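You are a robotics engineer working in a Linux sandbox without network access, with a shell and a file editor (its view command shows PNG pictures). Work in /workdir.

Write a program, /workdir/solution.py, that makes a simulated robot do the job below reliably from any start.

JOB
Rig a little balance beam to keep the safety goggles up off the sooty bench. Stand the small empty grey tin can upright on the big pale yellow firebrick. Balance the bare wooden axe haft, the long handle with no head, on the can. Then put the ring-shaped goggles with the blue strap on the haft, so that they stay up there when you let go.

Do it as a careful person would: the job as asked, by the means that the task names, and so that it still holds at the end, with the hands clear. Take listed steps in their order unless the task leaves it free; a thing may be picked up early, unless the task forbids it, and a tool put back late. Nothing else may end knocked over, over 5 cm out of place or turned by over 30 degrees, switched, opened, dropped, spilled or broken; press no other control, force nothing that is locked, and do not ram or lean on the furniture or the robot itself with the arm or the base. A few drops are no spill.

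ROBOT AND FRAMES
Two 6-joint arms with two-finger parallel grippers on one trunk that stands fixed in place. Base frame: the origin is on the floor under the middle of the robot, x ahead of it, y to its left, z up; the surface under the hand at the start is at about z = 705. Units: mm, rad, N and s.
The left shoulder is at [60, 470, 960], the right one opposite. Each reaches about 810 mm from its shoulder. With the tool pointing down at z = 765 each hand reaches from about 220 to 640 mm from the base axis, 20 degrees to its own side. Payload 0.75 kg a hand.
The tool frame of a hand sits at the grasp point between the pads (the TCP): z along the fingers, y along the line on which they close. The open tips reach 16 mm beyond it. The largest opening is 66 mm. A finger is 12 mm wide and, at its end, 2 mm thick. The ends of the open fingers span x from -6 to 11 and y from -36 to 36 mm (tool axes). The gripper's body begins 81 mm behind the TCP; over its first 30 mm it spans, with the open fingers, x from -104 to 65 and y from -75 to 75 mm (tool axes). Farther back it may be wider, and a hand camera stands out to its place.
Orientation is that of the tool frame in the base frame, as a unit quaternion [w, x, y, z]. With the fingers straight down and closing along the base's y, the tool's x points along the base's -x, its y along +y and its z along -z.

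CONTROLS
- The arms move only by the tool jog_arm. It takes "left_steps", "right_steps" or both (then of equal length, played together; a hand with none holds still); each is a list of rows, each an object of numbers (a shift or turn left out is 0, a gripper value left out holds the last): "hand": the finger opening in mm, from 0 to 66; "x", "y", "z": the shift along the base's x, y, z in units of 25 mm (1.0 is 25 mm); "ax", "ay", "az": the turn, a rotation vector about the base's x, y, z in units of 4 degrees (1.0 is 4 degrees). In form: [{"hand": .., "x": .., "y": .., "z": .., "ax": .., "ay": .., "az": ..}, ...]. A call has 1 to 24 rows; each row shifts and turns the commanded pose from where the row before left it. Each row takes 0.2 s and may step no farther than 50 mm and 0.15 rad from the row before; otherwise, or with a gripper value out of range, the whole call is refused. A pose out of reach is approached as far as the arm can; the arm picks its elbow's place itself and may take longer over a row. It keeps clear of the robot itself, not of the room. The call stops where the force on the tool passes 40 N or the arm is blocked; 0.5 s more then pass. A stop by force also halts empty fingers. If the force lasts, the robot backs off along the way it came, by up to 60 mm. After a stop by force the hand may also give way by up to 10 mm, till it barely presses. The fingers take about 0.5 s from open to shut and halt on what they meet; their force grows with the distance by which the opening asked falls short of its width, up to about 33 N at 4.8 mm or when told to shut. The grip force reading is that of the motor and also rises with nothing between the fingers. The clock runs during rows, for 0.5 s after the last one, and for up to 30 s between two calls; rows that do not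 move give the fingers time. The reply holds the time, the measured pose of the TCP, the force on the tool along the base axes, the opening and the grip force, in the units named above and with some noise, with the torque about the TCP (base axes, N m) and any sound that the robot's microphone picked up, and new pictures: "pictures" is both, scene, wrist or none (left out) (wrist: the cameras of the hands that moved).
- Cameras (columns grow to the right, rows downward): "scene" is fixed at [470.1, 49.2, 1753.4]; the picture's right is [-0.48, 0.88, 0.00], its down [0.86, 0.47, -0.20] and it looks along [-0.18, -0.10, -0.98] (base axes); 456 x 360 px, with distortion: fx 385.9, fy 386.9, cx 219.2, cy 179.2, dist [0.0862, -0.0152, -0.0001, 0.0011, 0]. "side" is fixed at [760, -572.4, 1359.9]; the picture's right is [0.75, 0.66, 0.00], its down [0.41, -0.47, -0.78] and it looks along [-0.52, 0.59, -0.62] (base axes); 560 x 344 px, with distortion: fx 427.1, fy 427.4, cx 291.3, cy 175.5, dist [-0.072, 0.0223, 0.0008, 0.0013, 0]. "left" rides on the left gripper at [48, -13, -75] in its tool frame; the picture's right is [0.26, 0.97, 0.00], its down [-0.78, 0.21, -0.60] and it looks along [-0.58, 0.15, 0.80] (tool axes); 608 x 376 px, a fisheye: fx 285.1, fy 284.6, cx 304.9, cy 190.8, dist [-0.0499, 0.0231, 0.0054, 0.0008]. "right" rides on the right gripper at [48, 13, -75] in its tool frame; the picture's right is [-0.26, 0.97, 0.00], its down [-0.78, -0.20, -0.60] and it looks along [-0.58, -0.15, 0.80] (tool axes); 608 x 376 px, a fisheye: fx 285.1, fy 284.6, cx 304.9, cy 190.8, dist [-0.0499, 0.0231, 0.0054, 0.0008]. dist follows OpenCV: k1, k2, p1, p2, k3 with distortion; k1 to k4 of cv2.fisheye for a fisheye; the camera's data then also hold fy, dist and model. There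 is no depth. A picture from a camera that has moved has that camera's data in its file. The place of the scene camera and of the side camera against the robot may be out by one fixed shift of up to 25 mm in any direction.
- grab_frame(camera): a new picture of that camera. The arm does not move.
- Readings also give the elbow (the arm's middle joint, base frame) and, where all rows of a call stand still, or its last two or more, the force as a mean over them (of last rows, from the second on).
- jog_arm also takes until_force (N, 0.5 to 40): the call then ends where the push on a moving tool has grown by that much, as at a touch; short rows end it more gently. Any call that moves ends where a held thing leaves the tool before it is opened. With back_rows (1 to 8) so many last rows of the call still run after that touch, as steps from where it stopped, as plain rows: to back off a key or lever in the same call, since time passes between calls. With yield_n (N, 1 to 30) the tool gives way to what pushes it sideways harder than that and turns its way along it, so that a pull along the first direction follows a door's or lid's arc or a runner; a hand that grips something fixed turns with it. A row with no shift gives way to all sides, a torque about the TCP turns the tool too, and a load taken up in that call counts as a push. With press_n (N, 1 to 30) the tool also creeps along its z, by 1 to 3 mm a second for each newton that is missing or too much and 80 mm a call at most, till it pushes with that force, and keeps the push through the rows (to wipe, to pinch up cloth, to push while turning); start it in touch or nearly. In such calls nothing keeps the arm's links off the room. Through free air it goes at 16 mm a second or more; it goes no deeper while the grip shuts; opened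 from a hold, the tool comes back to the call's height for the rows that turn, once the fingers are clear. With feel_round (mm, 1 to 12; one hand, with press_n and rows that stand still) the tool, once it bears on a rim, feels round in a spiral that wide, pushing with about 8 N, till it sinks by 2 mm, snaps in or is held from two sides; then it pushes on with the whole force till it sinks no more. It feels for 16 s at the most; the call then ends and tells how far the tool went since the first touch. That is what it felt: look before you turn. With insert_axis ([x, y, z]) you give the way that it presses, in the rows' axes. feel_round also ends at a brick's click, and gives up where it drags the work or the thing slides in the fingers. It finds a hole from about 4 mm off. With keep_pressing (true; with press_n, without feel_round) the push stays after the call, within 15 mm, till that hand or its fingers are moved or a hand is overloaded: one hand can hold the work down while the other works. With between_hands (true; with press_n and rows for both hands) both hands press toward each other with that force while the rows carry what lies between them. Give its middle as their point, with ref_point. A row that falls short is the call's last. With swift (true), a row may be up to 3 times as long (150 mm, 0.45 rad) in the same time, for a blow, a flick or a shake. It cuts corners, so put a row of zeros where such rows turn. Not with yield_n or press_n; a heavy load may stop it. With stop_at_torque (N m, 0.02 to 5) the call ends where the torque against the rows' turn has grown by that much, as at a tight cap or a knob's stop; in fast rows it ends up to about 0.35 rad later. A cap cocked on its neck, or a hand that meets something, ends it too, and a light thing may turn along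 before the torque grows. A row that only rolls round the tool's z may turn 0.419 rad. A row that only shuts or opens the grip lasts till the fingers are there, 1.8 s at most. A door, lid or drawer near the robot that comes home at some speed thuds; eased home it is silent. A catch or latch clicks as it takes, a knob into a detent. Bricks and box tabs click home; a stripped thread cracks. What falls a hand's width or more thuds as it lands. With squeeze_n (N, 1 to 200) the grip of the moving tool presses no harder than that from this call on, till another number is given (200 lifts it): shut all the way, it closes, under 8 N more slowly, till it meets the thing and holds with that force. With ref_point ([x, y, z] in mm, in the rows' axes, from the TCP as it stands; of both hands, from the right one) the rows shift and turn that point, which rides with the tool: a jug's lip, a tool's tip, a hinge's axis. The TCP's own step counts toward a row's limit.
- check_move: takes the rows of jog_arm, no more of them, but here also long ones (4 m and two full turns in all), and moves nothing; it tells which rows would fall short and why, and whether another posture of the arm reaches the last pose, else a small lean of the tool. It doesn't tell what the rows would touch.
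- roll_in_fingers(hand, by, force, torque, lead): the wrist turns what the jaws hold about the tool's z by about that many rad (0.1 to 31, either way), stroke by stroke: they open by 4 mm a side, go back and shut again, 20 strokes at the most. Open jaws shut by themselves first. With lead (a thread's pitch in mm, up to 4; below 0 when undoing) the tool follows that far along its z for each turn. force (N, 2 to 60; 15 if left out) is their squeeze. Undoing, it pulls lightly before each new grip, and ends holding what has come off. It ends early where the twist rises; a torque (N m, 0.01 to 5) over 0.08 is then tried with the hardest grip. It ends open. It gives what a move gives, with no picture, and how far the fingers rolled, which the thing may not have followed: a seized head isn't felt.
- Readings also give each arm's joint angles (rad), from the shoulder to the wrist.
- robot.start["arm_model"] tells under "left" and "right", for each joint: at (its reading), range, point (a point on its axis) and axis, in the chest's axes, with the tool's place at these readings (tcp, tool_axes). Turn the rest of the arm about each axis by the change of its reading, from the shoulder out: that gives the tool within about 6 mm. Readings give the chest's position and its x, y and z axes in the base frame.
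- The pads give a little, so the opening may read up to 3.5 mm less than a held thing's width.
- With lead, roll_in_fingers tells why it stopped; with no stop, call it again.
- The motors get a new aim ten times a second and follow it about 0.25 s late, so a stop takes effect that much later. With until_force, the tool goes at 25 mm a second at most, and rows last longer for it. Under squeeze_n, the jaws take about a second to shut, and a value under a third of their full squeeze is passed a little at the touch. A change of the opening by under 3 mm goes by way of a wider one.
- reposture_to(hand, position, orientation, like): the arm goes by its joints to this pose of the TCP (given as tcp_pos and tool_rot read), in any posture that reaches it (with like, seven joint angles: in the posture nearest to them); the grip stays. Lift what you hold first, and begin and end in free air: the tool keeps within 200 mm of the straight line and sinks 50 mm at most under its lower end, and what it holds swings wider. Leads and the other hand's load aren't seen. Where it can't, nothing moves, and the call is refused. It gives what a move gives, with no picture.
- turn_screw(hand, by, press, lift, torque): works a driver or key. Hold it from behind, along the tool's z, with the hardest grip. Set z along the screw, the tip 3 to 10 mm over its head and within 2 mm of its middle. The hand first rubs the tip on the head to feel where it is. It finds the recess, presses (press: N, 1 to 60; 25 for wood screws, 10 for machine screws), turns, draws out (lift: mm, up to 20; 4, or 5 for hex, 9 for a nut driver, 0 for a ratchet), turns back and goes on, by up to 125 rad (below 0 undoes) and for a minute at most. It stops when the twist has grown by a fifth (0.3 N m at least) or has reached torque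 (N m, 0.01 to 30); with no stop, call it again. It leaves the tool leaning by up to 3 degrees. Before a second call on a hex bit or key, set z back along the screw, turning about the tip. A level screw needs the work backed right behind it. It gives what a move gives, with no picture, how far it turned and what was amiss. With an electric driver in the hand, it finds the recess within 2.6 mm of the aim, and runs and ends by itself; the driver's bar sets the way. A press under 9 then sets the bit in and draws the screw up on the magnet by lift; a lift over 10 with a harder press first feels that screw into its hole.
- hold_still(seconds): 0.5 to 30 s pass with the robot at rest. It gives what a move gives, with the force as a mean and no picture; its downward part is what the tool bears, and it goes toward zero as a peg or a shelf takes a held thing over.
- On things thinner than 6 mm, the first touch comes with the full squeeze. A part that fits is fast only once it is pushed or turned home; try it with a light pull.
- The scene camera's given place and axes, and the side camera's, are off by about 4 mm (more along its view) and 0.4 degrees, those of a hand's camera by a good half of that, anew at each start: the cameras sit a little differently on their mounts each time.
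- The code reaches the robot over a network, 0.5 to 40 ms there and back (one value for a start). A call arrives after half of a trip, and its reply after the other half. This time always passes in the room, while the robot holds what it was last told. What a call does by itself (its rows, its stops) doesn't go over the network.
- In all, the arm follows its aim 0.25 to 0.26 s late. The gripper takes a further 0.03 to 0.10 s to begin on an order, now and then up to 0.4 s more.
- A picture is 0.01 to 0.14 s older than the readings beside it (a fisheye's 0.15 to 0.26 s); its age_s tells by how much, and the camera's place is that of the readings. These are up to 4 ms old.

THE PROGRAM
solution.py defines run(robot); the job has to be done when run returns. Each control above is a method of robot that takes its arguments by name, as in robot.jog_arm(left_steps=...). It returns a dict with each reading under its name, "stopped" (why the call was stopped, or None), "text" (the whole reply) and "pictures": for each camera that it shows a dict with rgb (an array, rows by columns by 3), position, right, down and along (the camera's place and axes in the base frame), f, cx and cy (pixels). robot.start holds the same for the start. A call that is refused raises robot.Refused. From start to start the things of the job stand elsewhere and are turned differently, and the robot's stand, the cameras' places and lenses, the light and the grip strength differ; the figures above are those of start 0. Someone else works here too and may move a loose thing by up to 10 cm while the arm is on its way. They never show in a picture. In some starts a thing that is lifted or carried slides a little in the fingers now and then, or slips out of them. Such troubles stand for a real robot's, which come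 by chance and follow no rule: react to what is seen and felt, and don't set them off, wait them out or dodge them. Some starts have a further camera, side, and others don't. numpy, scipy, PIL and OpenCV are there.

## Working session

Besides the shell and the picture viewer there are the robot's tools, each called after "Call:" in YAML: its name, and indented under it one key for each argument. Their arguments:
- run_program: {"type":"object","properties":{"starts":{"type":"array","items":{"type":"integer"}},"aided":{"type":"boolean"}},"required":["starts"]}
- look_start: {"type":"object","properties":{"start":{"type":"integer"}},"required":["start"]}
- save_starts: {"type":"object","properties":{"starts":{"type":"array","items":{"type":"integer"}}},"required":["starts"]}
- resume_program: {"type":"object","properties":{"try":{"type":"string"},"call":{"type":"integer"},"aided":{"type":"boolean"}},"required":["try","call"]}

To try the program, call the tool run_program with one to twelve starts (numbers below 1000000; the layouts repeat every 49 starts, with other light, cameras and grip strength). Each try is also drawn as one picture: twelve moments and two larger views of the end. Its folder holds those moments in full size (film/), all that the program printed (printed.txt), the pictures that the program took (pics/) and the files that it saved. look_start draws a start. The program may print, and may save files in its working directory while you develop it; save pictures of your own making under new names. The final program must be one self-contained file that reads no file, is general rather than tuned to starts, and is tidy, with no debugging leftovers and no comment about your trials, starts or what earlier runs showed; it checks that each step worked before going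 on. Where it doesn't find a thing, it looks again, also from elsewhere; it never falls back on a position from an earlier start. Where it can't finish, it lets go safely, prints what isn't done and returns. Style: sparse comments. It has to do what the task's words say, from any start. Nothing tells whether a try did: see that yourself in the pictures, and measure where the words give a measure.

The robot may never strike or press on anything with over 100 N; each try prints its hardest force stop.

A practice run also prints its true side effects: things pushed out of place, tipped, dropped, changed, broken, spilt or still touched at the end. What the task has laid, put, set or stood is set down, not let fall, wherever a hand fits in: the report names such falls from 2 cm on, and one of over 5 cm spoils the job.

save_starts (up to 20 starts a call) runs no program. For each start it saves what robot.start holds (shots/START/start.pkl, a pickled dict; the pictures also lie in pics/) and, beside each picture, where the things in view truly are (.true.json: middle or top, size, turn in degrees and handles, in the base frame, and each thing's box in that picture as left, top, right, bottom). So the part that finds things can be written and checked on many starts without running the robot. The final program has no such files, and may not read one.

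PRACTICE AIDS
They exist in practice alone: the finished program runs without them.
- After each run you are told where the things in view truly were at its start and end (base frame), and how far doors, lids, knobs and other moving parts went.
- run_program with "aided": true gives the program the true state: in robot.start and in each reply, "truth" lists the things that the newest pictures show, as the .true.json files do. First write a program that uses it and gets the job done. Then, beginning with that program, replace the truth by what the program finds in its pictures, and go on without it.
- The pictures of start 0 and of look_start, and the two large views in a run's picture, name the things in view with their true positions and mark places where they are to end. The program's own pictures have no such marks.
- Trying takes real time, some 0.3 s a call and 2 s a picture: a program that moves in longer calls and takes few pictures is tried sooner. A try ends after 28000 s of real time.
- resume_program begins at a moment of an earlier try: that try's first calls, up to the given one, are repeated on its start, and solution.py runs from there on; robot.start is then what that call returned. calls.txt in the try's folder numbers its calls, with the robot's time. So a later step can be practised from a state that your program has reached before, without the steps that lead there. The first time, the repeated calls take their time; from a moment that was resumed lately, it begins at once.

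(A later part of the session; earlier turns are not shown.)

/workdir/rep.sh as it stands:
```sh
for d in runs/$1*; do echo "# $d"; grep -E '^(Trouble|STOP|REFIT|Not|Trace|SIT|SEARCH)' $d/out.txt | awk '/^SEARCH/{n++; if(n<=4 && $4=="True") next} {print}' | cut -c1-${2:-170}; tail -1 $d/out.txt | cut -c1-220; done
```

```bash
cd /workdir && sh rep.sh 034 150; sed -n 1,130p runs/034_start81/out.txt | cut -c1-190
```

```text
# runs/034_start67
REFIT can right [135.0, 0.02] [172.0, 0.92]
REFIT can scene [38.0, 0.16] [42.0, 0.95]
Trouble: can moved
REFIT can right [71.0, 0.61] [71.0, 0.8]
REFIT goggles left [47.0, 0.61] [89.0, 0.9]
Trouble: goggles slipped out of the fingers
SEARCH 153 goggles: True  b[3 5 0] c[4 5 0]t0/0 h[5 5 0]t0/5 g[ 4  5 -1]t0/1 ([531.0, 272.0, 742.0], 1) 19s
SIT True roll 0.8 notch [39.3 -0.9 25.9] true tilt 7
truth [('can', [528.0, -55.0, 829.0], 0, -119.0), ('haft', [525.0, -55.0, 899.0], 5, -120.0), ('goggles', [518.0, -70.0, 937.0], 7, 152.0)]
# runs/034_start75
REFIT can right [97.0, 0.39] [82.0, 0.69]
REFIT goggles left [114.0, 0.01] [130.0, 0.81]
Trouble: goggles moved
SIT True roll 2.1 notch [37.8 -1.6 25.5] true tilt 7
truth [('can', [516.0, 71.0, 829.0], 0, -98.0), ('haft', [517.0, 71.0, 899.0], 5, -82.0), ('goggles', [521.0, 53.0, 937.0], 7, -171.0)]
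# runs/034_start76
Trouble: goggles not at the expected place
SEARCH 124 goggles: True  b[ 2 -5  0] c[ 2 -4  0]t0/0 h[ 3 -6  1]t0/5 g[ 6 -5  0]t0/1 ([396.0, 299.0, 742.0], 1) 1s
SIT True roll -1.5 notch [38.9 -2.9 25.2] true tilt 8
truth [('can', [415.0, -11.0, 829.0], 0, 22.0), ('haft', [415.0, -8.0, 899.0], 5, 105.0), ('goggles', [420.0, -26.0, 937.0], 8, -164.0)]
# runs/034_start77
REFIT can right [106.0, 0.18] [128.0, 0.89]
Trouble: can moved
Trouble: haft slipped out of the fingers
SEARCH  98 haft: True  b[-3  2  0] c[-1  1  0]t0/0 h[-1  0  4]t3/5 g[-3  2  0]t0/1 ([374.0, -188.0, 716.0], 5) 21s
SIT True roll 0.2 notch [37.  -0.7 25.6] true tilt 7
truth [('can', [504.0, 2.0, 829.0], 0, 77.0), ('haft', [504.0, 0.0, 899.0], 5, -113.0), ('goggles', [497.0, -17.0, 937.0], 7, 158.0)]
# runs/034_start78
REFIT can right [76.0, 0.55] [77.0, 0.83]
SIT True roll 0.5 notch [34.7 -0.6 26.5] true tilt 7
truth [('can', [500.0, -52.0, 829.0], 0, 84.0), ('haft', [501.0, -49.0, 899.0], 5, -120.0), ('goggles', [492.0, -68.0, 937.0], 7, 152.0)]
# runs/034_start79
SIT True roll -0.4 notch [36.2 -1.9 26.5] true tilt 7
truth [('can', [482.0, -97.0, 829.0], 0, -146.0), ('haft', [481.0, -96.0, 899.0], 5, -120.0), ('goggles', [473.0, -113.0, 937.0], 7, 150.0)]
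# runs/034_start80
REFIT can right [110.0, 0.59] [116.0, 0.92]
SIT True roll -3.5 notch [-40.8   2.4  24.9] true tilt 8
truth [('can', [445.0, 6.0, 829.0], 0, 94.0), ('haft', [443.0, 6.0, 899.0], 5, -68.0), ('goggles', [449.0, -10.0, 937.0], 8, -157.0)]
# runs/034_start81
Trouble: can not seen in the hand
Trouble: can not at the expected place
SEARCH  79 can: True  b[-3  3  0] c[-3 16 43]t5/0 ([579.0, -376.0, 765.0], 0) 10s
SEARCH  82 haft: True  b[-3  3  0] c[-3 16 43]t5/0 h[ 0 -2  0]t0/5 ([347.0, -318.0, 716.0], 5) 2s
SEARCH  85 goggles: True  b[-3  3  0] c[-3 16 43]t5/0 h[ 0 -2  0]t0/5 g[ 0 -2  0]t0/1 ([450.0, 344.0, 742.0], 1) 1s
Trouble: can moved
SIT True roll 5.8 notch [39.9 -1.5 25.8] true tilt 9
truth [('can', [495.0, -101.0, 829.0], 0, 137.0), ('haft', [495.0, -103.0, 899.0], 5, -122.0), ('goggles', [487.0, -115.0, 937.0], 9, 144.0)]
  0 == survey
  1 l n17 to [ 300  480 1080] miss [ 1.1 -1.8 -9.1] [ 1.8  0.2 -0.2] F[-6 -2 -8] w65.9 play[ 6 20  8  8  6  8]
  2 r n7 to [ 300 -480 1080] miss [ 0.5  0.3 -2.6] [-1.   0.3  0.1] F[14  0  7] w66.2 play[ 6 20  8  8  6  8]
  2 == find brick
SEARCH   5 brick: True  b[ 0 20  0] ([491.0, -130.0, 737.0], 0) 6s
  5 == find can
SEARCH   8 can: True  b[ 0 20  0] c[4 2 0]t0/0 ([505.0, -348.0, 765.0], 0) 9s
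  8 == find haft
SEARCH  11 haft: True  b[ 0 20  0] c[4 2 0]t0/0 h[ 1 -3  0]t0/5 ([347.0, -318.0, 716.0], 5) 4s
 11 == find goggles
SEARCH  14 goggles: True  b[ 0 20  0] c[4 2 0]t0/0 h[ 1 -3  0]t0/5 g[4 0 0]t0/1 ([450.0, 344.0, 742.0], 1) 1s
 15   scene b134:1.00 c70:0.97 h178:1.00 g196:0.91   b[2 6 0] c[3 4 0]t0/0 h[2 5 0]t0/5 g[0 5 0]t0/1
 16   left  b0:0.00 c0:0.00 h0:0.00 g123:0.86   b[4 3 0] c[5 1 0]t0/0 h[4 2 0]t0/5 g[2 2 0]t0/1
 17   right b11:0.98 c43:0.88 h249:1.00 g0:0.00   b[4 3 0] c[5 1 0]t0/0 h[4 1 0]t0/5 g[2 1 0]t0/1
PLAN can c4.5 28.0 right lean 10 at [  4.2 -43.  107. ] op 42 5s
 17 == pick_up can
 17 == fingers right 42
       width 42.0
 19 r n11 to [ 513 -391  911] miss [ 0.6 -2.2  7.3] [ 0.3 -1.3 -0.3] F[-16  -4   0] w42.0 play[ 6 20  8  8  6  8]
 20   right b53:1.00 c149:0.95 h0:0.00 g0:0.00   b[-1  2  0] c[0 1 0]t0/0 h[-1  1  0]t0/5 g[-2  0  0]t0/1
 21   scene b135:1.00 c50:0.94 h162:1.00 g196:0.89   b[-1  2  0] c[0 1 0]t0/0 h[-1  2  0]t0/5 g[-2  0  0]t0/1
 22 r n6 to [ 516 -389  857] miss [ 3.3 -0.2 -0.6] [-0.3  0.1  0.8] F[3 0 6] w42.0 play[ 6 20  8  8  6  8]
 23 r n1 to [ 516 -389  857] miss [0.7 5.5 0.5] [ 1.1  0.1 -0.8] F[-18  -2   0] w42.0 play[ 6 21 11  6  7  6]
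 24 r n1 to [ 516 -389  857] miss [ 0.6 -2.  -0.2] [-0.5 -0.3  0.4] F[-16  -4   1] w42.0 play[ 6 21 10  4  5  5]
 25 r n1 to [ 516 -389  857] miss [0.3 2.1 0.6] [ 0.2 -0.1 -0.2] F[7 2 4] w42.0 play[ 6 21  9  3  5  5]
 26 r n1 to [ 516 -389  857] miss [-1.6 -0.5  0.3] [-0.1  0.6  0.4] F[-11  -3  -1] w42.0 play[ 5 21  9  4  5  4]
 27 r n1 to [ 516 -389  857] miss [-1.9  1.3 -0.9] [-0.1  0.2 -0.2] F[-10  -1  -3] w42.0 play[ 5 21  9  3  5  3]
 28   right b33:0.96 c132:0.94 h0:0.00 g0:0.00   b[-2  2  0] c[-1  1  0]t0/0 h[-2  2  0]t0/5 g[-2  1  0]t0/1
 29 r n7 to [ 519 -388  812] miss [0.5 1.1 0.4] [-0.1  0.1 -0.2] F[5 0 7] w42.0 play[ 5 21  9  3  5  3]
 30   right b0:0.00 c125:0.92 h0:0.00 g0:0.00   b[-3  2  0] c[-3  1  0]t0/0 h[-3  3  0]t0/5 g[-3  1  0]t0/1
 31 r n1 to [ 517 -388  812] miss [0.9 0.3 1.6] [ 0.2 -0.1  0.1] F[ 4  0 -1] w42.0 play[ 5 21  9  3  4  3]
 32 r n1 to [ 517 -388  812] miss [-0.8  0.8 -0.4] [ 0.1 -0.1  0.3] F[ 3  2 -9] w42.0 play[ 5 21  7  4  3  5]
 32 == grasp can right 3 25
 32 == fingers right 0
       width 2.1
 34   right b0:0.00 c89:0.91 h0:0.00 g0:0.00   b[-5  2  0] c*[-5  0 -1]t1/1 h[-5  2  0]t0/5 g[-4  0  0]t0/1
 35 r n5 to [ 519 -388  840] miss [0.1 1.6 3.6] [ 0.3 -0.2  0.5] F[ -1   0 -12] w2.1 play[ 5 21  7  4  3  5]
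 36   right b4:0.62 c89:0.95 h0:0.00 g0:0.00   b[-5  2  0] c*[-5  0  0]t1/1 h[-5  2  0]t0/5 g[-4  0  0]t0/1
 37   scene b135:1.00 c39:0.95 h164:1.00 g196:0.91   b[-5  2  0] c*[-5  0 -1]t1/1 h[-5  2  0]t0/5 g[-4  0  0]t0/1
 37 == carry can right
 38 r n7 to [ 519 -389  938] miss [-2.5 -0.   1. ] [0.3 0.1 0.4] F[  0  -1 -10] w2.1 play[ 5 21  7  4  3  5]
 39   right b15:0.98 c87:0.95 h0:0.00 g0:0.00   b[-5  2  0] c*[-5  2  0]t1/1 h[-5  2  0]t0/5 g[-4  0  0]t0/1
 40 r n17 to [ 482 -143  938] miss [ 0.9 -0.8  2.9] [ 1.6  0.6 -0.7] F[-19 -18  -5] w2.1 play[ 5 21  7  4  3  5]
 41   right b59:1.00 c88:0.62 h96:1.00 g0:0.00   b[-5  1  0] c*[-4  1  1]t2/2 h[-5  1  0]t0/5 g[-4  0  0]t0/1
 42 r n2 to [ 482 -143  913] miss [-1.3  2.9 -0.2] [ 0.2 -0.1  0.4] F[3 4 6] w2.1 play[ 5 21  7  4  3  5]
 43   right b64:0.94 c89:0.40 h102:0.99 g0:0.00   b[-5  1  0] c*[-2  2  2]t2/0 h[-5  1  0]t0/5 g[-4  0  0]t0/1
 44   scene b48:1.00 c21:0.71 h112:0.97 g196:0.90   b[-5  1  0] c*[-3  1  5]t1/0 h[-5  1  0]t0/5 g[-4  0  0]t0/1
 44 == set_down can right
 45 r n6 to [ 481 -145  888] miss [ 2.3 -1.9 -0.4] [ 0.1 -0.3 -0.6] F[4 3 5] w2.1 play[ 5 21  7  4  3  5]
 46 r n1 to [ 481 -145  888] miss [-0.6  1.5  1.5] [-0.1  0.1  0.6] F[6 5 2] w2.1 play[ 4 21  5  3  2  4]
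 47 r n1 to [ 481 -145  888] miss [ 1.4 -0.4  1.2] [-0.2 -0.4 -0.1] F[-14 -12  -5] w2.1 play[ 4 21  6  3  2  3]
 48 r n1 to [ 481 -145  888] miss [ 0.3 -1.2 -1.2] [-0.   0.  -0.1] F[-12 -12  -4] w2.1 play[ 4 21  4  3  2  3]
 49 r n1 to [ 481 -145  888] miss [-0.1  0.1  1. ] [-0.2 -0.1  0.1] F[10 10  2] w2.1 play[ 3 21  3  3  2  3]
 50   right b46:0.97 c88:0.34 h97:0.98 g0:0.00 MISSING ['can']  b[-5  1  0] c*[-3  1  4]t0/1 h[-5  1  0]t0/5 g[-4  0  0]t0/1
Trouble: can not seen in the hand
 50 == put_back can right
 52 r n28 to [ 516 -389  836] miss [ 1.8 -2.3 -4.3] [-1.5 -1.1  0.1] F[4 1 6] w2.1 play[ 3 21  3  3  2  3]
 53 r n6 to [ 516 -389  816] miss [ 2.   0.2 -1. ] [ 0.  -0.  -0.1] F[3 0 6] w2.1 play[ 3 21  3  3  2  3]
 54 r n1 to [ 516 -389  816] miss [1.9 0.3 1. ] [-0.1 -0.3  0.3] F[-18  -3   3] w2.1 play[ 3 21  5  3  2  3]
 55 r n1 to [ 516 -389  816] miss [-1.4 -0.7  0.8] [-0.  -0.1 -0.5] F[-15  -2   2] w2.1 play[ 3 21  4  3  2  3]
 56 r n1 to [ 516 -389  811] miss [-3.4 -1.  -3.7] [-0.1  0.6  0.2] F[ 9  1 14] w2.1 play[ 3 21  4  3  2  3]
 56 == let_go right
 56 == fingers right 42 5
       width 42.3
 58 r n7 to [ 516 -389  855] miss [3.6 2.1 6.8] [ 0.3 -0.8  0.3] F[ -1   1 -11] w42.3 play[ 3 21  4  3  2  3]
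 59 r n4 to [ 512 -391  888] miss [-0.7  0.  -0.8] [0.1 0.  0.1] F[ 0  0 -9] w42.3 play[ 3 21  4  3  2  3]
 59 == survey
 60 r n11 to [ 300 -480 1080] miss [-3.3 -0.6 -9.6] [ 0.2  1.3 -0. ] F[  4   1 -10] w42.3 play[ 3 21  4  3  2  3]
 61   scene b135:1.00 c69:1.00 h179:1.00 g196:0.90   b[-4  1  0] c[-3  1  4]t2/0 h[-4  1  0]t0/5 g[-4  0  0]t0/1
 62   left  b0:0.00 c0:0.00 h0:0.00 g127:0.92   b[-4  2  0] c[-3  1  4]t2/0 h[-4  2  0]t0/5 g[-4  0  0]t0/1
 63   right b16:1.00 c13:0.69 h249:1.00 g0:0.00   b[-4  1  0] c[-3  1  3]t2/0 h[-4  1  0]t0/5 g[-4  0  0]t0/1
PLAN can c4.2 28.0 right lean 5 at [  3.6 -43.  107. ] op 42 3s
 63 == pick_up can
 63 == fingers right 42
       width 42.3
 65 r n12 to [ 543 -366  915] miss [ 3.9  0.9 14.7] [ 0. -2.  0.] F[-20  -4  -2] w42.3 play[ 3 21  4  3  2  3]
 66   right b17:1.00 c206:0.99 h78:0.97 g0:0.00   b[-3  1  0] c[-46  19   2]t0/0 h[-4  1  0]t0/5 g[-4  0  0]t0/1
 67   scene b135:1.00 c41:0.05 h172:1.00 g197:0.90 MISSING ['can']  b[-3  1  0] c[-72  30   2]t0/0 h[-3  1  0]t0/5 g[-4  0  0]t0/1
 68 r n6 to [ 545 -366  859] miss [-2.3 -0.4 -3.9] [0.2 0.1 0. ] F[3 1 6] w42.3 play[ 3 21  4  3  2  3]
 69 r n1 to [ 545 -366  859] miss [-0.1 -0.3  1.3] [-0.5 -0.1 -0.2] F[11  3  2] w42.3 play[ 3 21  3  3  2  3]
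 70   right b9:1.00 c148:0.00 h34:0.94 g0:0.00 MISSING ['can']  b[-3  1  0] c[-72  30   2]t0/0 h[-3  1  0]t0/5 g[-4  0  0]t0/1
Trouble: can not at the expected place
 71 r n6 to [ 544 -368  897] miss [1.4 3.1 4.5] [ 0.6 -0.7  0.4] F[  0   1 -10] w42.3 play[ 3 21  3  3  2  3]
 72 r n1 to [ 542 -371  895] miss [ 0.1  0.1 -1.2] [-0.1  0.2  0. ] F[ 3  0 -8] w42.3 play[ 3 20  4  3  3  3]
 72 == survey
 73 r n12 to [ 300 -480 1080] miss [ -4.7  -1.3 -12.8] [ 1.6  0.7 -0.3] F[ 3  2 -8] w42.3 play[ 3 20  4  3  3  3]
 74   scene b134:1.00   b[-3  3  0]
 75   left  b0:0.00   b[-3  3  0]
 76   right b0:0.00   b[-3  3  0]
 76 == find can
SEARCH  79 can: True  b[-3  3  0] c[-3 16 43]t5/0 ([579.0, -376.0, 765.0], 0) 10s
 79 == find haft
SEARCH  82 haft: True  b[-3  3  0] c[-3 16 43]t5/0 h[ 0 -2  0]t0/5 ([347.0, -318.0, 716.0], 5) 2s
 82 == find goggles
SEARCH  85 goggles: True  b[-3  3  0] c[-3 16 43]t5/0 h[ 0 -2  0]t0/5 g[ 0 -2  0]t0/1 ([450.0, 344.0, 742.0], 1) 1s
 86   scene b134:1.00 c73:0.99 h178:1.00 g196:0.89   b[-2  2  0] c[-2 15 40]t6/0 h[-2  1  0]t0/5 g[-3  1  0]t0/1
 87   left  b0:0.00 c0:0.00 h0:0.00 g127:0.84   b[ 1 -1  0] c[ 0 12 41]t6/0 h[ 1 -2  0]t0/5 g[ 0 -2  0]t0/1
 88   right b9:1.00 c0:0.00 h249:1.00 g0:0.00   b[ 3 -2  0] c[ 2 11 42]t6/0 h[ 3 -3  0]t0/5 g[ 1 -3  0]t0/1
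PLAN can c4.7 28.0 right lean 10 at [  4.2 -43.  107. ] op 42 5s
 88 == pick_up can
 88 == fingers right 42
       width 42.3
 90 r n17 to [ 539 -340  951] miss [ 2.3 -1.1 14.3] [ 1.1 -1.8 -0.2] F[-23  -9  -4] w42.3 play[ 3 20  4  3  3  3]
 91   right b0:0.00 c143:0.87 h130:0.94 g0:0.00   b[-1 -2  0] c[ 1 -1  6]t3/0 h[-1 -2  0]t0/5 g[-2 -2  0]t0/1
 92   scene b134:1.00 c0:0.00 h134:1.00 g195:0.90   b[-1 -2  0] c[ 1 -1  6]t3/0 h[-1 -2  0]t0/5 g[-2 -2  0]t0/1
Trouble: can moved
 92 == survey
 93 r n17 to [ 300 -480 1080] miss [-2.8  0.  -8.9] [-1.6 -1.8  0.6] F[ 2  2 -8] w42.3 play[ 3 20  4  3  3  3]
 94   scene b134:1.00 c72:1.00 h178:1.00 g195:0.91   b[-1 -2  0] c[ 1 -1  5]t3/0 h[-1 -2  0]t0/5 g[-2 -2  0]t0/1
 95   left  b0:0.00 c0:0.00 h0:0.00 g128:0.89   b[-1 -1  0] c[0 0 5]t3/0 h[-1 -1  0]t0/5 g[-2 -2  0]t0/1
 96   right b13:1.00 c14:0.01 h249:1.00 g0:0.00   b[-1 -1  0] c[ 1 -1  6]t3/0 h[-1 -2  0]t0/5 g[-2 -2  0]t0/1
PLAN can c4.5 28.0 right lean 10 at [  4.2  43.  107. ] op 42 3s
 96 == pick_up can
 96 == fingers right 42
       width 42.3
 98 r n18 to [ 540 -386  917] miss [ 3.8  0.4 10.8] [-0.6 -1.8 -0.2] F[-22  -3  -3] w42.3 play[ 3 20  4  3  3  3]
 99   right b56:0.99 c213:0.98 h86:0.99 g164:0.84   b[-3  0  0] c[-3 -1  2]t0/0 h[-4  0  0]t0/5 g[-4  0  0]t0/1
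100   scene b134:1.00 c35:1.00 h179:1.00 g195:0.90   b[-4  0  0] c[-3 -1  2]t0/0 h[-4  0  0]t0/5 g[-4  0  0]t0/1
101 r n7 to [ 534 -383  858] miss [-0.8  1.6 -1.3] [0.4 0.1 0.1] F[3 1 7] w42.3 play[ 3 20  4  3  3  3]
102 r n1 to [ 534 -383  858] miss [-0.1 -0.5 -0.4] [-0.   0.2  0.1] F[4 0 6] w42.3 play[ 3 20  3  3  2  3]
103   right b51:0.98 c203:0.97 h77:0.82 g157:0.81   b[-4  0  0] c[-3 -1  2]t0/0 h[-4  0  0]t0/5 g[-4  0  0]t0/1
104 r n7 to [ 533 -380  814] miss [ 2.  -1.9 -0.1] [-0.2  0.1 -0.1] F[ 4 -1  6] w42.3 play[ 3 20  3  3  2  3]
105 r n1 to [ 533 -380  814] miss [2.6 1.6 2.2] [ 0.4 -0.6  0.1] F[-19  -1   2] w42.3 play[ 3 19  5  3  2  3]
106 r n1 to [ 533 -380  814] miss [ 0.4 -1.1  0.5] [-0.5 -0.1  0.1] F[-8 -1 -1] w42.3 play[ 3 19  6  3  2  3]
107   right b52:0.99 c196:0.88 h58:0.68 g148:0.77   b[-3  0  0] c[-3 -1  2]t0/0 h[-4  0  0]t0/5 g[-4  0  0]t0/1
108 r n1 to [ 533 -380  813] miss [-0.5  1.2  0.1] [ 0.4 -0.  -0. ] F[ 6  0 -6] w42.3 play[ 3 19  6  3  2  3]
108 == grasp can right 3 25
108 == fingers right 0
       width 2.1
110   right b0:0.00 c134:0.99 h66:0.65 g0:0.00   b[-3  0  0] c*[-3 -1  1]t2/1 h[-4  0  0]t0/5 g[-4  0  0]t0/1
```

View /workdir/runs/034_start81/film.png

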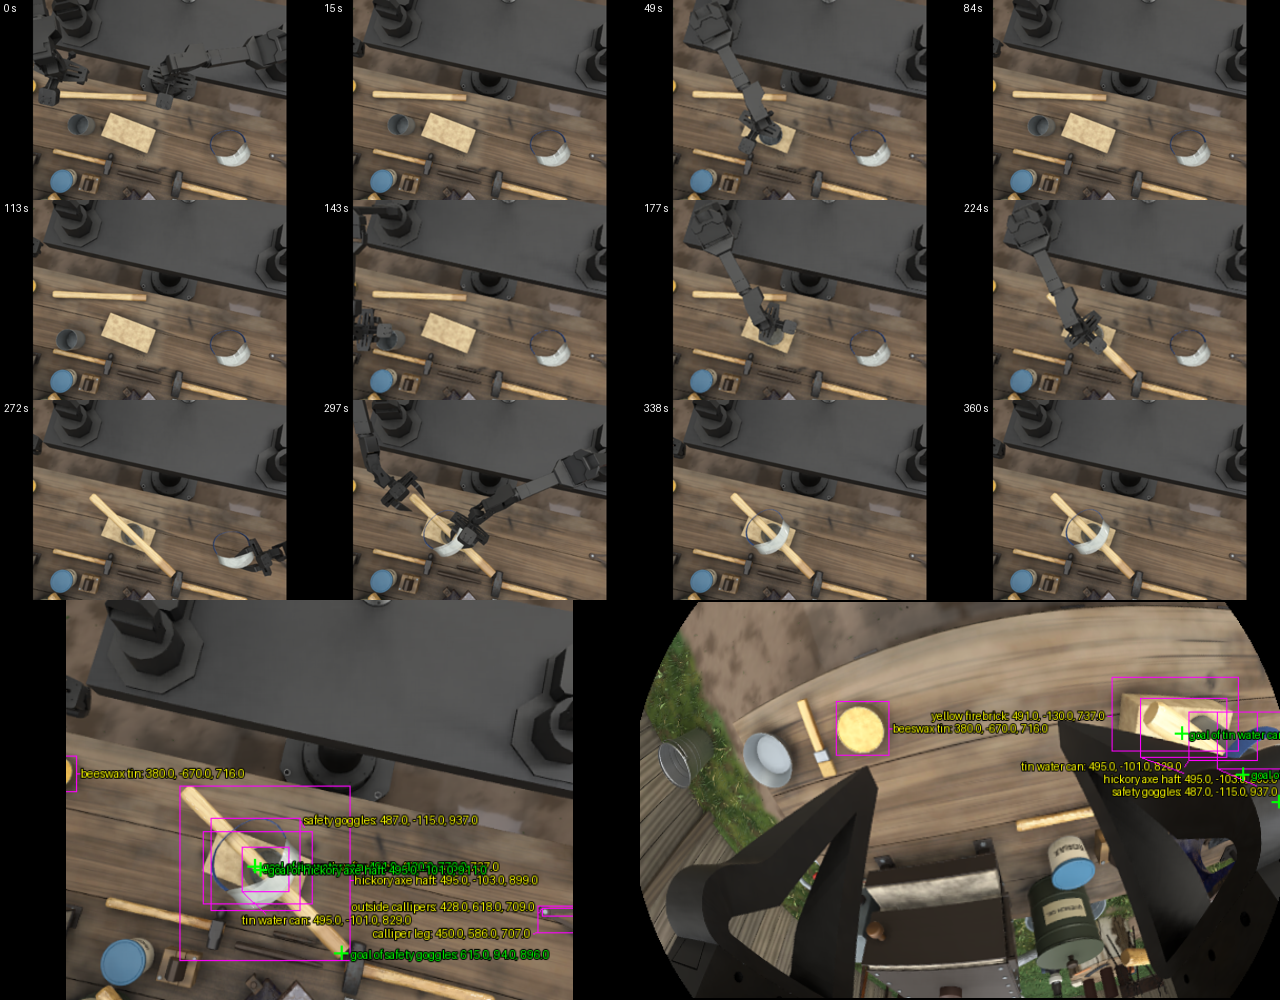

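```bash
cd /workdir && python - <<'EOF'
import cv2,numpy as np
d='runs/034_start81/ov/'
ims=[cv2.imread(d+f) for f in ('039_right.jpg','041_right.jpg','043_right.jpg','050_right.jpg')]
cv2.imwrite('v/a.png',np.vstack([np.hstack(ims[:2]),np.hstack(ims[2:])]))
EOF
cat src/b_*.py
```

```text
# ---------------------------------------------------------------- pictures

class Picture:
    """One picture with its lens, its blind parts and how well each pixel fits each colour."""

    def __init__(self, name, data, arm=None, bench_colour=None):
        self.name, self.rgb = name, np.asarray(data['rgb'], np.float32)
        axes = np.array([data['right'], data['down'], data['along']], float).T
        self.given = Pose(data['position'], Rotation.from_matrix(axes).as_matrix())
        self.focal = np.array([data['f'], data.get('fy', data['f'])], float)
        self.centre = np.array([data['cx'], data['cy']], float)
        self.fisheye = data.get('model') == 'fisheye'
        self.dist = np.r_[data.get('dist', []), np.zeros(5)]
        self.blind = np.ones(self.rgb.shape[:2], np.uint8)
        self.blind[2:-2, 2:-2] = 0
        if arm:
            self.hide_fingers(arm)
        log = np.log(cv2.GaussianBlur(self.rgb, (0, 0), 0.6) + 12)
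        self.bench_colour = self.find_bench_colour(log) if bench_colour is None else bench_colour
        if self.bench_colour is not None:
            log = log - self.bench_colour
        r, g, b = np.moveaxis(log, -1, 0)
        light, cool, green = g, b - r, g - (r + b) / 2
        self.tones = np.dstack([light, 1.6 * cool, 3 * green])
        pale = sigmoid((cool - 0.17) / 0.05)
        self.chance = np.dstack([sigmoid((light + 4 * green - 0.45) / 0.12) * sigmoid((0.33 - cool) / 0.06),
                                 pale * sigmoid((0.7 - cool) / 0.08) * sigmoid((0.5 - light) / 0.1),
                                 pale * sigmoid((0.7 - cool) / 0.08) * sigmoid((light - 0.05) / 0.12),
                                 sigmoid((cool - 0.5) / 0.12)]).astype(np.float32)

    def project(self, P):
        """Pixels of points given in the camera's frame."""
        k, r = self.dist, np.hypot(P[..., 0], P[..., 1]) + 1e-9
        if self.fisheye:
            t = np.minimum(np.arctan2(r, P[..., 2]), 1.6)
            s = t * t
            xy = P[..., :2] * (t * (1 + s * (k[0] + s * (k[1] + s * (k[2] + s * k[3])))) / r)[..., None]
        else:
            z = np.maximum(P[..., 2], r / 1.5)
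            x, y = P[..., 0] / z, P[..., 1] / z
            s = x * x + y * y
            g = 1 + s * (k[0] + s * (k[1] + s * k[4]))
            xy = np.stack([x * g + 2 * k[2] * x * y + k[3] * (s + 2 * x * x),
                           y * g + k[2] * (s + 2 * y * y) + 2 * k[3] * x * y], -1)
        return xy * self.focal + self.centre

    def hide_fingers(self, arm):
        to_camera = self.given.inv() @ arm.read
        fingers = finger_points(arm.width, 9)
        fingers[:, 1:, :, 1::2, 1] *= np.linspace(1, 1.5, 18).reshape(2, 9, 1)
        cover = np.zeros_like(self.blind)
        for piece in fingers.reshape(6, -1, 3):
            cv2.fillConvexPoly(cover, cv2.convexHull(self.project(to_camera(piece)).astype(np.int32)), 1)
        rows, columns = np.indices(cover.shape)
        cover[np.hypot(columns - self.centre[0], rows - self.centre[1]) > 1.07 * self.focal[0]] = 1
        self.blind |= cv2.dilate(cover, np.ones((9, 9), np.uint8))

    def find_bench_colour(self, log):
        spots = np.array(list(itertools.product(range(320, 620, 10), range(-600, 600, 10), [BENCH])))
        uv = self.project(self.given.inv()(spots))
        colours = pick(log, uv[pick(self.blind, uv) == 0])
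        if len(colours) < 300:
            return None
        warmth = colours[:, 0] - colours[:, 2]
        return np.median(colours[warmth >= np.percentile(warmth, 35)], 0)

    def edges(self, uv, normals, colours, reach):
        """Along each normal: how far off the thing's edge lies, and how sure that is."""
        steps = np.arange(-np.ceil(reach.max()) - 3, np.ceil(reach.max()) + 3.1, 0.5)
        line, rows = uv[:, None] + steps[:, None] * normals[:, None], np.arange(len(uv))
        tones, rgb, blind = sample(self.tones, line), sample(self.rgb, line), pick(self.blind, line)
        chance = sample(self.chance, line)[rows, :, colours]
        jump = np.linalg.norm(tones[:, 8:-4] - tones[:, 4:-8], axis=2)
        inside = (chance[:, :-12] + chance[:, 2:-10] + chance[:, 4:-8]) / 3
        inside = np.where(colours[:, None] == BLUE, np.maximum(inside, chance[:, 4:-8]), inside)
        outside = (chance[:, 12:] + chance[:, 10:-2] + chance[:, 8:-4]) / 3
        score = jump / (jump + 0.25) * (0.1 + inside) * (1.1 - outside) * (1 - (blind[:, :-12] | blind[:, 12:]))
        steps = steps[6:-6]
        score *= np.abs(steps) <= reach[:, None]
        best = np.argmax(score * np.exp(-0.5 * (steps / reach[:, None]) ** 2), 1)
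        slope = np.linalg.norm(rgb[:, 8:-4] - rgb[:, 4:-8], axis=2)
        near = np.abs(np.arange(len(steps)) - best[:, None]) <= 2
        j = np.clip(np.argmax(slope * near, 1), 1, len(steps) - 2)
        a, b, c = slope[rows, j - 1], slope[rows, j], slope[rows, j + 1]
        fine = np.clip(0.25 * (c - a) / np.maximum(2 * b - a - c, 1e-3), -0.5, 0.5)
        return steps[j] + fine, np.clip(3 * score[rows, best] - 0.25, 0, 1)

    def candidates(self, camera, name, rest, count=4):
        """Likely poses on the bench of a thing that lies like `rest`."""
        cell, pad = 4.0, 66
        xs, ys = np.arange(220, 680, cell), np.arange(-680, 680, cell)
        gx, gy = np.meshgrid(xs[0] + cell * np.arange(-pad, len(xs) + pad),
                             ys[0] + cell * np.arange(-pad, len(ys) + pad), indexing='ij')
        to_camera, planes = camera.inv(), {}

        def plane(colour, z, inside):
            key = colour, 16 * round(z / 16), inside
            if key not in planes:
                uv = self.project(to_camera(np.dstack([gx, gy, np.full_like(gx, rest.p[2] + key[1])])))
                chance = sample(np.ascontiguousarray(self.chance[..., colour]), uv)
                if colour == BLUE:
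                    chance = cv2.dilate(chance, np.ones((3, 3), np.uint8))
                planes[key] = (chance - 0.5 if inside else -0.7 * chance) * (1 - pick(self.blind, uv))
            return planes[key]

        mesh = TRACED[name]
        some = np.linspace(0, len(mesh.middles) - 1, 47).astype(int)
        middles = mesh.middles @ rest.R.T
        marks = [(middles[i], mesh.colours[i], True) for i in some]
        body = (mesh.points @ rest.R.T)
        hull = cv2.convexHull(np.float32((body[:, None, :2] + 16 * circle(12)).reshape(-1, 2)))[:, 0]
        hull = np.vstack([hull, hull[:1]])
        run = np.r_[0, np.cumsum(np.hypot(*np.diff(hull, axis=0).T))]
        for at in np.linspace(0, run[-1], 47, endpoint=False):
            marks.append((np.array([*(np.interp(at, run, h) for h in hull.T), middles[:, 2].mean()]), mesh.colours[0], False))
        yaws = np.arange(0, 360 if name == 'goggles' else 180, 3 if name == 'haft' else 10) * DEG
        scores = np.zeros((len(yaws), len(xs), len(ys)), np.float32)
        for score, yaw in zip(scores, yaws):
            turn = rot(yaw * UP)
            for X, colour, inside in marks:
                i, j = np.rint((turn @ X)[:2] / cell).astype(int) + pad
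                score += plane(colour, X[2], inside)[i:i + len(xs), j:j + len(ys)]
        best, found = scores.max(0), []
        while len(found) < count and best.max() > 0:
            i, j = np.unravel_index(best.argmax(), best.shape)
            found.append(Pose([xs[i], ys[j], rest.p[2]], rot(yaws[scores[:, i, j].argmax()] * UP) @ rest.R))
            near = found[-1].inv()(np.dstack([gx, gy, np.full_like(gx, rest.p[2])])[pad:-pad, pad:-pad])
            best[np.linalg.norm(near / [5 if name == 'haft' else 1, 1, 1], axis=2) < 45] = 0
        return found
```

View /workdir/v/a.png

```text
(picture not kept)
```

```bash
cd /workdir && cat src/d_*.py
```

```text
# ---------------------------------------------------------------- what is known

def spread(shift, turn):
    return np.r_[np.broadcast_to(shift, 3), np.broadcast_to(turn, 3) * DEG]


def apart(name, a, b):
    """How far a thing's points lie apart in two poses, on average."""
    return np.linalg.norm(a(SOLIDS[name].points) - b(SOLIDS[name].points), axis=1).mean()


class World:
    """A Kalman filter over the errors of arms and cameras and the poses of the things."""
    SLACK = spread(1.5, 0.15)

    def __init__(self, arms):
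        self.arms, self.base, self.holder = arms, {}, {}
        names = [(side, part) for side in SIDES for part in ('joints', 'slack', 'mount')] + ['scene', 'side', 'bloom'] + THINGS
        self.at = {name: slice(6 * i, 6 * i + 6) for i, name in enumerate(names)}
        self.x, self.P = np.zeros(6 * len(names)), np.eye(6 * len(names))
        for side, arm in arms.items():
            self.forget((side, 'slack'), self.SLACK)
            self.forget((side, 'mount'), spread(2.2, 0.25))
            # The joint errors turn the hand by degrees but shift its tip by millimetres only.
            J, i = arm.chain(arm.q)[2][:3] / 5, self.at[side, 'joints']
            self.P[i, i] = np.linalg.inv(np.diag((np.array([1.2, 1.5, 2, 3, 3, 3]) * DEG) ** -2.0) + J.T @ J)
        for camera in ('scene', 'side'):
            self.forget(camera, spread(14, 0.45))
        self.postures = {side: arm.read for side, arm in arms.items()}
        self.random = np.random.default_rng(0)

    def forget(self, key, deviation):
        i = self.at[key]
        self.x[i] = self.P[i] = self.P[:, i] = 0
        self.loosen(key, deviation)

    def loosen(self, key, deviation):
        i, ways = self.at[key], np.diag(deviation)
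        if key == 'haft':
            # Its roll hardly shows in a picture, and neither the bench nor the pads let it roll.
            axis = self.base[key].R[:, 0]
            ways[3:] -= 0.93 * np.outer(axis, axis) @ ways[3:]
        self.P[i, i] += ways @ ways.T

    def state(self):
        return self.x.copy(), self.P.copy(), dict(self.base), dict(self.holder)

    def restore(self, state):
        self.x, self.P, self.base, self.holder = (part.copy() for part in state)

    def put(self, name, pose, deviation, holder=None):
        """Start a thing's estimate anew; a held thing is kept in the frame of its hand."""
        self.holder[name] = holder
        self.base[name] = self.hand(holder).inv() @ pose if holder else pose
        self.forget(name, deviation)

    def lose(self, name):
        self.base.pop(name, None)
        self.holder[name] = None

    def arms_moved(self):
        for side, arm in self.arms.items():
            twist, i = self.postures[side].twist_to(arm.read), self.at[side, 'slack']
            keep = np.exp(-np.linalg.norm(twist * np.repeat([1, 200], 3)) / 200)
            self.x[i] *= keep
            self.P[i] *= keep
            self.P[:, i] *= keep
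            self.loosen((side, 'slack'), self.SLACK * np.sqrt(1 - keep ** 2))
            self.postures[side] = arm.read

    def hand(self, side, effect=False):
        """The hand's true pose and, if asked, how the state moves it."""
        arm = self.arms[side]
        tool, _, J = arm.chain(arm.q + self.x[self.at[side, 'joints']])
        tool = tool.nudged(self.x[self.at[side, 'slack']])
        if not effect:
            return tool
        A = np.zeros((6, len(self.x)))
        A[:, self.at[side, 'joints']], A[:, self.at[side, 'slack']] = lever(tool.p) @ J, lever(tool.p)
        return tool, A

    def joints_for(self, side, pose, guess):
        """The joint readings at which the hand is truly at this pose."""
        errors = self.x[self.at[side, 'joints']]
        return self.arms[side].solve(pose.nudged(-self.x[self.at[side, 'slack']]), guess + errors)[0] - errors

    def carried(self, key, local, side):
        parent, A = self.hand(side, True) if side else (Pose(), np.zeros((6, len(self.x))))
        pose = parent @ local.nudged(self.x[self.at[key]])
        A[:, self.at[key]] = lever(pose.p) @ np.kron(np.eye(2), parent.R)
        return pose, A

    def thing(self, name):
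        return self.carried(name, self.base[name], self.holder[name])

    def pose(self, name):
        return self.thing(name)[0]

    def camera(self, picture):
        if picture.name in SIDES:
            return self.carried((picture.name, 'mount'), self.arms[picture.name].read.inv() @ picture.given, picture.name)
        return self.carried(picture.name, picture.given, None)

    def arm_depth(self, picture):
        """Distance per pixel to the arms."""
        image, to_camera = np.full(picture.blind.shape, np.inf, np.float32), self.camera(picture)[0].inv()
        for side, arm in self.arms.items():
            if side == picture.name:
                continue
            hand, pivots = self.hand(side), arm.chain(arm.q)[1]
            links = np.linspace(pivots[[1, 2, 4]], [*pivots[[2, 4]], hand([0, 0, -125])], 8).reshape(-1, 1, 3)
            pieces = list(links + 42 * np.array(list(itertools.product((-1, 0, 1), repeat=3))) / 1.2)
            pieces += [hand(BODY_POINTS * [1.15, 1, 1]), *hand(finger_points(arm.width)).reshape(6, -1, 3)]
            for piece in sorted(map(to_camera, pieces), key=lambda P: -np.linalg.norm(P.mean(0))):
                if piece[:, 2].min() > 10:
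                    cv2.fillConvexPoly(image, cv2.convexHull(picture.project(piece).astype(np.int32)),
                                       float(np.linalg.norm(piece.mean(0))))
        return image

    def fronts(self, picture, names):
        """For each thing, the distance per pixel to whatever may hide it."""
        to_camera, arms = self.camera(picture)[0].inv(), self.arm_depth(picture)
        depths = {name: SOLIDS[name].depth(picture, to_camera @ self.pose(name)) for name in self.base}
        return {name: cv2.erode(np.min([arms - 30] + [d for other, d in depths.items() if other != name], 0),
                                np.ones((5, 5), np.uint8)) for name in names}

    def trace(self, picture, names, fronts):
        """The visible outline points, and how each moves in the picture with the state."""
        camera, camera_effect = self.camera(picture)
        to_camera, parts = camera.inv(), []
        for k, name in enumerate(names):
            pose, effect = self.thing(name)
            X, normals, colours = TRACED[name].outline(picture, to_camera @ pose)
            seen = np.full(len(X), True)
            if name == 'brick' and picture.name in SIDES:
                # From low down, a lit side can be taken for the top.
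                eye = pose.inv()(camera.p)[:2] * np.sign(X[:, :2])
                seen = np.all(np.minimum(eye, np.abs(X[:, :2])) < BRICK[:2] / 2 - 0.1, 1)
            X = pose(X)
            uv = picture.project(to_camera(X))
            seen &= (pick(picture.blind, uv) == 0) & (np.linalg.norm(X - camera.p, axis=1) < pick(fronts[name], uv) + 4)
            X, uv = X[seen], uv[seen]
            G = np.stack([picture.project(to_camera(X + 0.01 * e)) - uv for e in np.eye(3)], -1) / 0.01
            D = np.concatenate([G, np.cross(X[:, None], G)], -1) @ (effect - camera_effect)
            D[np.arange(len(X)), :, self.at['bloom'].start + colours[seen]] = normals[seen]
            uv = uv + normals[seen] * self.x[self.at['bloom']][colours[seen], None]
            # Near the camera, errors of the shapes count for more than those of the picture.
            blur = np.hypot(1, 0.45 * picture.focal[0] / np.linalg.norm(X - camera.p, axis=1))
            parts.append((uv, normals[seen], colours[seen], D, blur, np.full(len(X), k)))
        return [np.concatenate(part) for part in zip(*parts)]

    def rough_match(self, picture, uv, normals, colours, D):
        """A random search along the ways in which the outlines are least certain."""
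        some = np.linspace(0, len(uv) - 1, min(len(uv), 200)).astype(int)
        uv, normals, colours, D = uv[some], normals[some], colours[some], D[some]
        _, sizes, ways = np.linalg.svd(D.reshape(2 * len(uv), -1), full_matrices=False)
        ways = ways[sizes > 1.5 * np.sqrt(len(uv))][:6]
        if not len(ways):
            return np.zeros(D.shape[-1])
        D, index = D @ ways.T, np.arange(len(uv))
        tries = 1.2 * self.random.normal(size=(1500, len(ways)))
        tries[0] = 0
        for gap, jitter in ((5, 0.3), (4, 0.15), (3, 0.08), (2.5, 0.04), (2.5, 0)):
            moved = uv + np.einsum('nij,tj->tni', D, tries)
            inner = np.where(colours == BLUE, 1.0, gap)[:, None] * normals
            score = (pick(picture.chance, moved - inner) - pick(picture.chance, moved + gap * normals))[:, index, colours]
            score = np.sum(score * (1 - pick(picture.blind, moved + gap * normals)), 1) - 0.01 * len(uv) * np.sum(tries ** 2, 1)
            best = tries[np.argsort(-score)[:15]]
            tries = np.vstack([best, np.repeat(best, 25, 0) + jitter * self.random.normal(size=(375, len(ways)))])
        return best[0] @ ways

    def fit(self, picture, names):
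        """Update on the outlines of these things. Gives each one's points in view and the share borne out."""
        self.forget('bloom', np.full(6, 0.4))
        result = {name: (0, 0.0) for name in names}
        if not names or picture.bench_colour is None:
            return result
        prior, root = self.x.copy(), np.linalg.cholesky(self.P + 1e-12 * np.eye(len(self.x)))
        fronts = self.fronts(picture, names)
        uv, normals, colours, D, _, _ = self.trace(picture, names, fronts)
        if len(uv) < 12:
            return result
        z = self.rough_match(picture, uv, normals, colours, D @ root)
        for reach in (9, 6, 4, 3, 3):
            self.x = prior + root @ z
            if reach in (9, 4):
                fronts = self.fronts(picture, names)
            uv, normals, colours, D, blur, owner = self.trace(picture, names, fronts)
            if len(uv) < 12:
                self.x = prior
                return result
            off, sure = picture.edges(uv, normals, colours, reach * blur)
            J = np.einsum('ni,nij->nj', normals, D) @ root
            aim = off + J @ z
            for _ in range(4):
                weight = sure / (1 + ((aim - J @ z) / (reach * blur / 4)) ** 2) / (1.5 * blur) ** 2
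                H = np.eye(len(z)) + J.T @ (weight[:, None] * J)
                z = np.linalg.solve(H, J.T @ (weight * aim))
        self.x, self.P = prior + root @ z, root @ np.linalg.solve(H, root.T)
        good = (np.abs(aim - J @ z) < 1.5 * blur) * np.minimum(1, 2 * sure)
        return {name: (int(np.sum(owner == k)), float(good[owner == k].mean()) if np.any(owner == k) else 0.0)
                for k, name in enumerate(names)}

    def refit(self, picture, name, names, before, result):
        """Try whether the picture is better explained if a thing has been moved or has slid in the fingers."""
        after, prior, holder = self.state(), before, self.holder[name]
        for sag in (0, 16) if holder else (0,):
            self.restore(before)
            pose, (count, share) = self.pose(name), result[name]
            self.loosen(name, spread(8, 9) if holder else spread([40, 40, 0.5], [0.3, 0.3, 12]))
            if sag:
                self.x[self.at[name]][:3] -= sag * self.hand(holder).R[2]
            jolted, again = self.state(), self.fit(picture, names)
            better = again[name][1] > max(share, 0.6) and np.prod(again[name]) > count * share + max(12, 0.1 * count)
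            if better and apart(name, pose, self.pose(name)) > 6:
                after, prior, result = self.state(), jolted, again
        self.restore(after)
        return prior, result

    def decides(self, picture, name):
        """Whether this camera sees a thing well enough to overrule what is known of it."""
        if self.holder[name] or picture.name not in SIDES:
            return self.holder[name] in (None, picture.name)
        return name != 'brick' and np.linalg.norm(self.pose(name).p - picture.given.p) < 300

    def observe(self, picture):
        """Update on all known things. Gives those that are seen and those that are missing from their place."""
        names, missing, before = [name for name in THINGS if name in self.base], [], self.state()
        result = self.fit(picture, names)
        for name in sorted(names, key=lambda name: result[name][1]):
            if self.decides(picture, name) and result[name][0] >= 30 and result[name][1] < (0.86 if name == 'haft' else 0.65):
                before, result = self.refit(picture, name, names, before, result)
        while True:
            weak = [name for name in names if result[name][0] and result[name][1] < 0.35]
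            if not weak:
                return [name for name in names if result[name][0] >= 25], missing
            worst = min(weak, key=lambda name: result[name][1])
            names.remove(worst)
            if result[worst][0] >= 40:
                missing.append(worst)
            self.restore(before)
            result = self.fit(picture, names)

    def search(self, pictures, name, rests, doubt):
        """Look for a thing all over the bench; what one picture suggests, the others must bear out."""
        pictures = [picture for picture in pictures if picture.bench_colour is not None]
        before, found = self.state(), []
        for picture, rest in itertools.product(pictures, rests):
            if len(rests) == 1 and any(score > 8 for score, _ in found):
                break
            for pose in picture.candidates(self.camera(picture)[0], name, rest):
                if all(score < 5 or apart(name, pose, other) > 20 for score, other in found):
                    self.put(name, pose, doubt)
                    count, share = self.fit(picture, [name])[name]
                    if count >= 40 and share > 0.5:
                        views = [(count, share)] + [self.fit(other, [name])[name] for other in pictures if other is not picture]
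                        score = sum(np.sqrt(count) * (share - 0.55) for count, share in views)
                        found.append((score - 4 * sigmoid((pose.p[0] - TOOL_ROW) / 10), self.pose(name)))
                    self.restore(before)
        score, pose = max(found, key=lambda option: option[0], default=(0, None))
        if score > 0.5:
            self.put(name, pose, doubt * np.repeat([0.6, 0.4], 3))
        return score > 0.5
```

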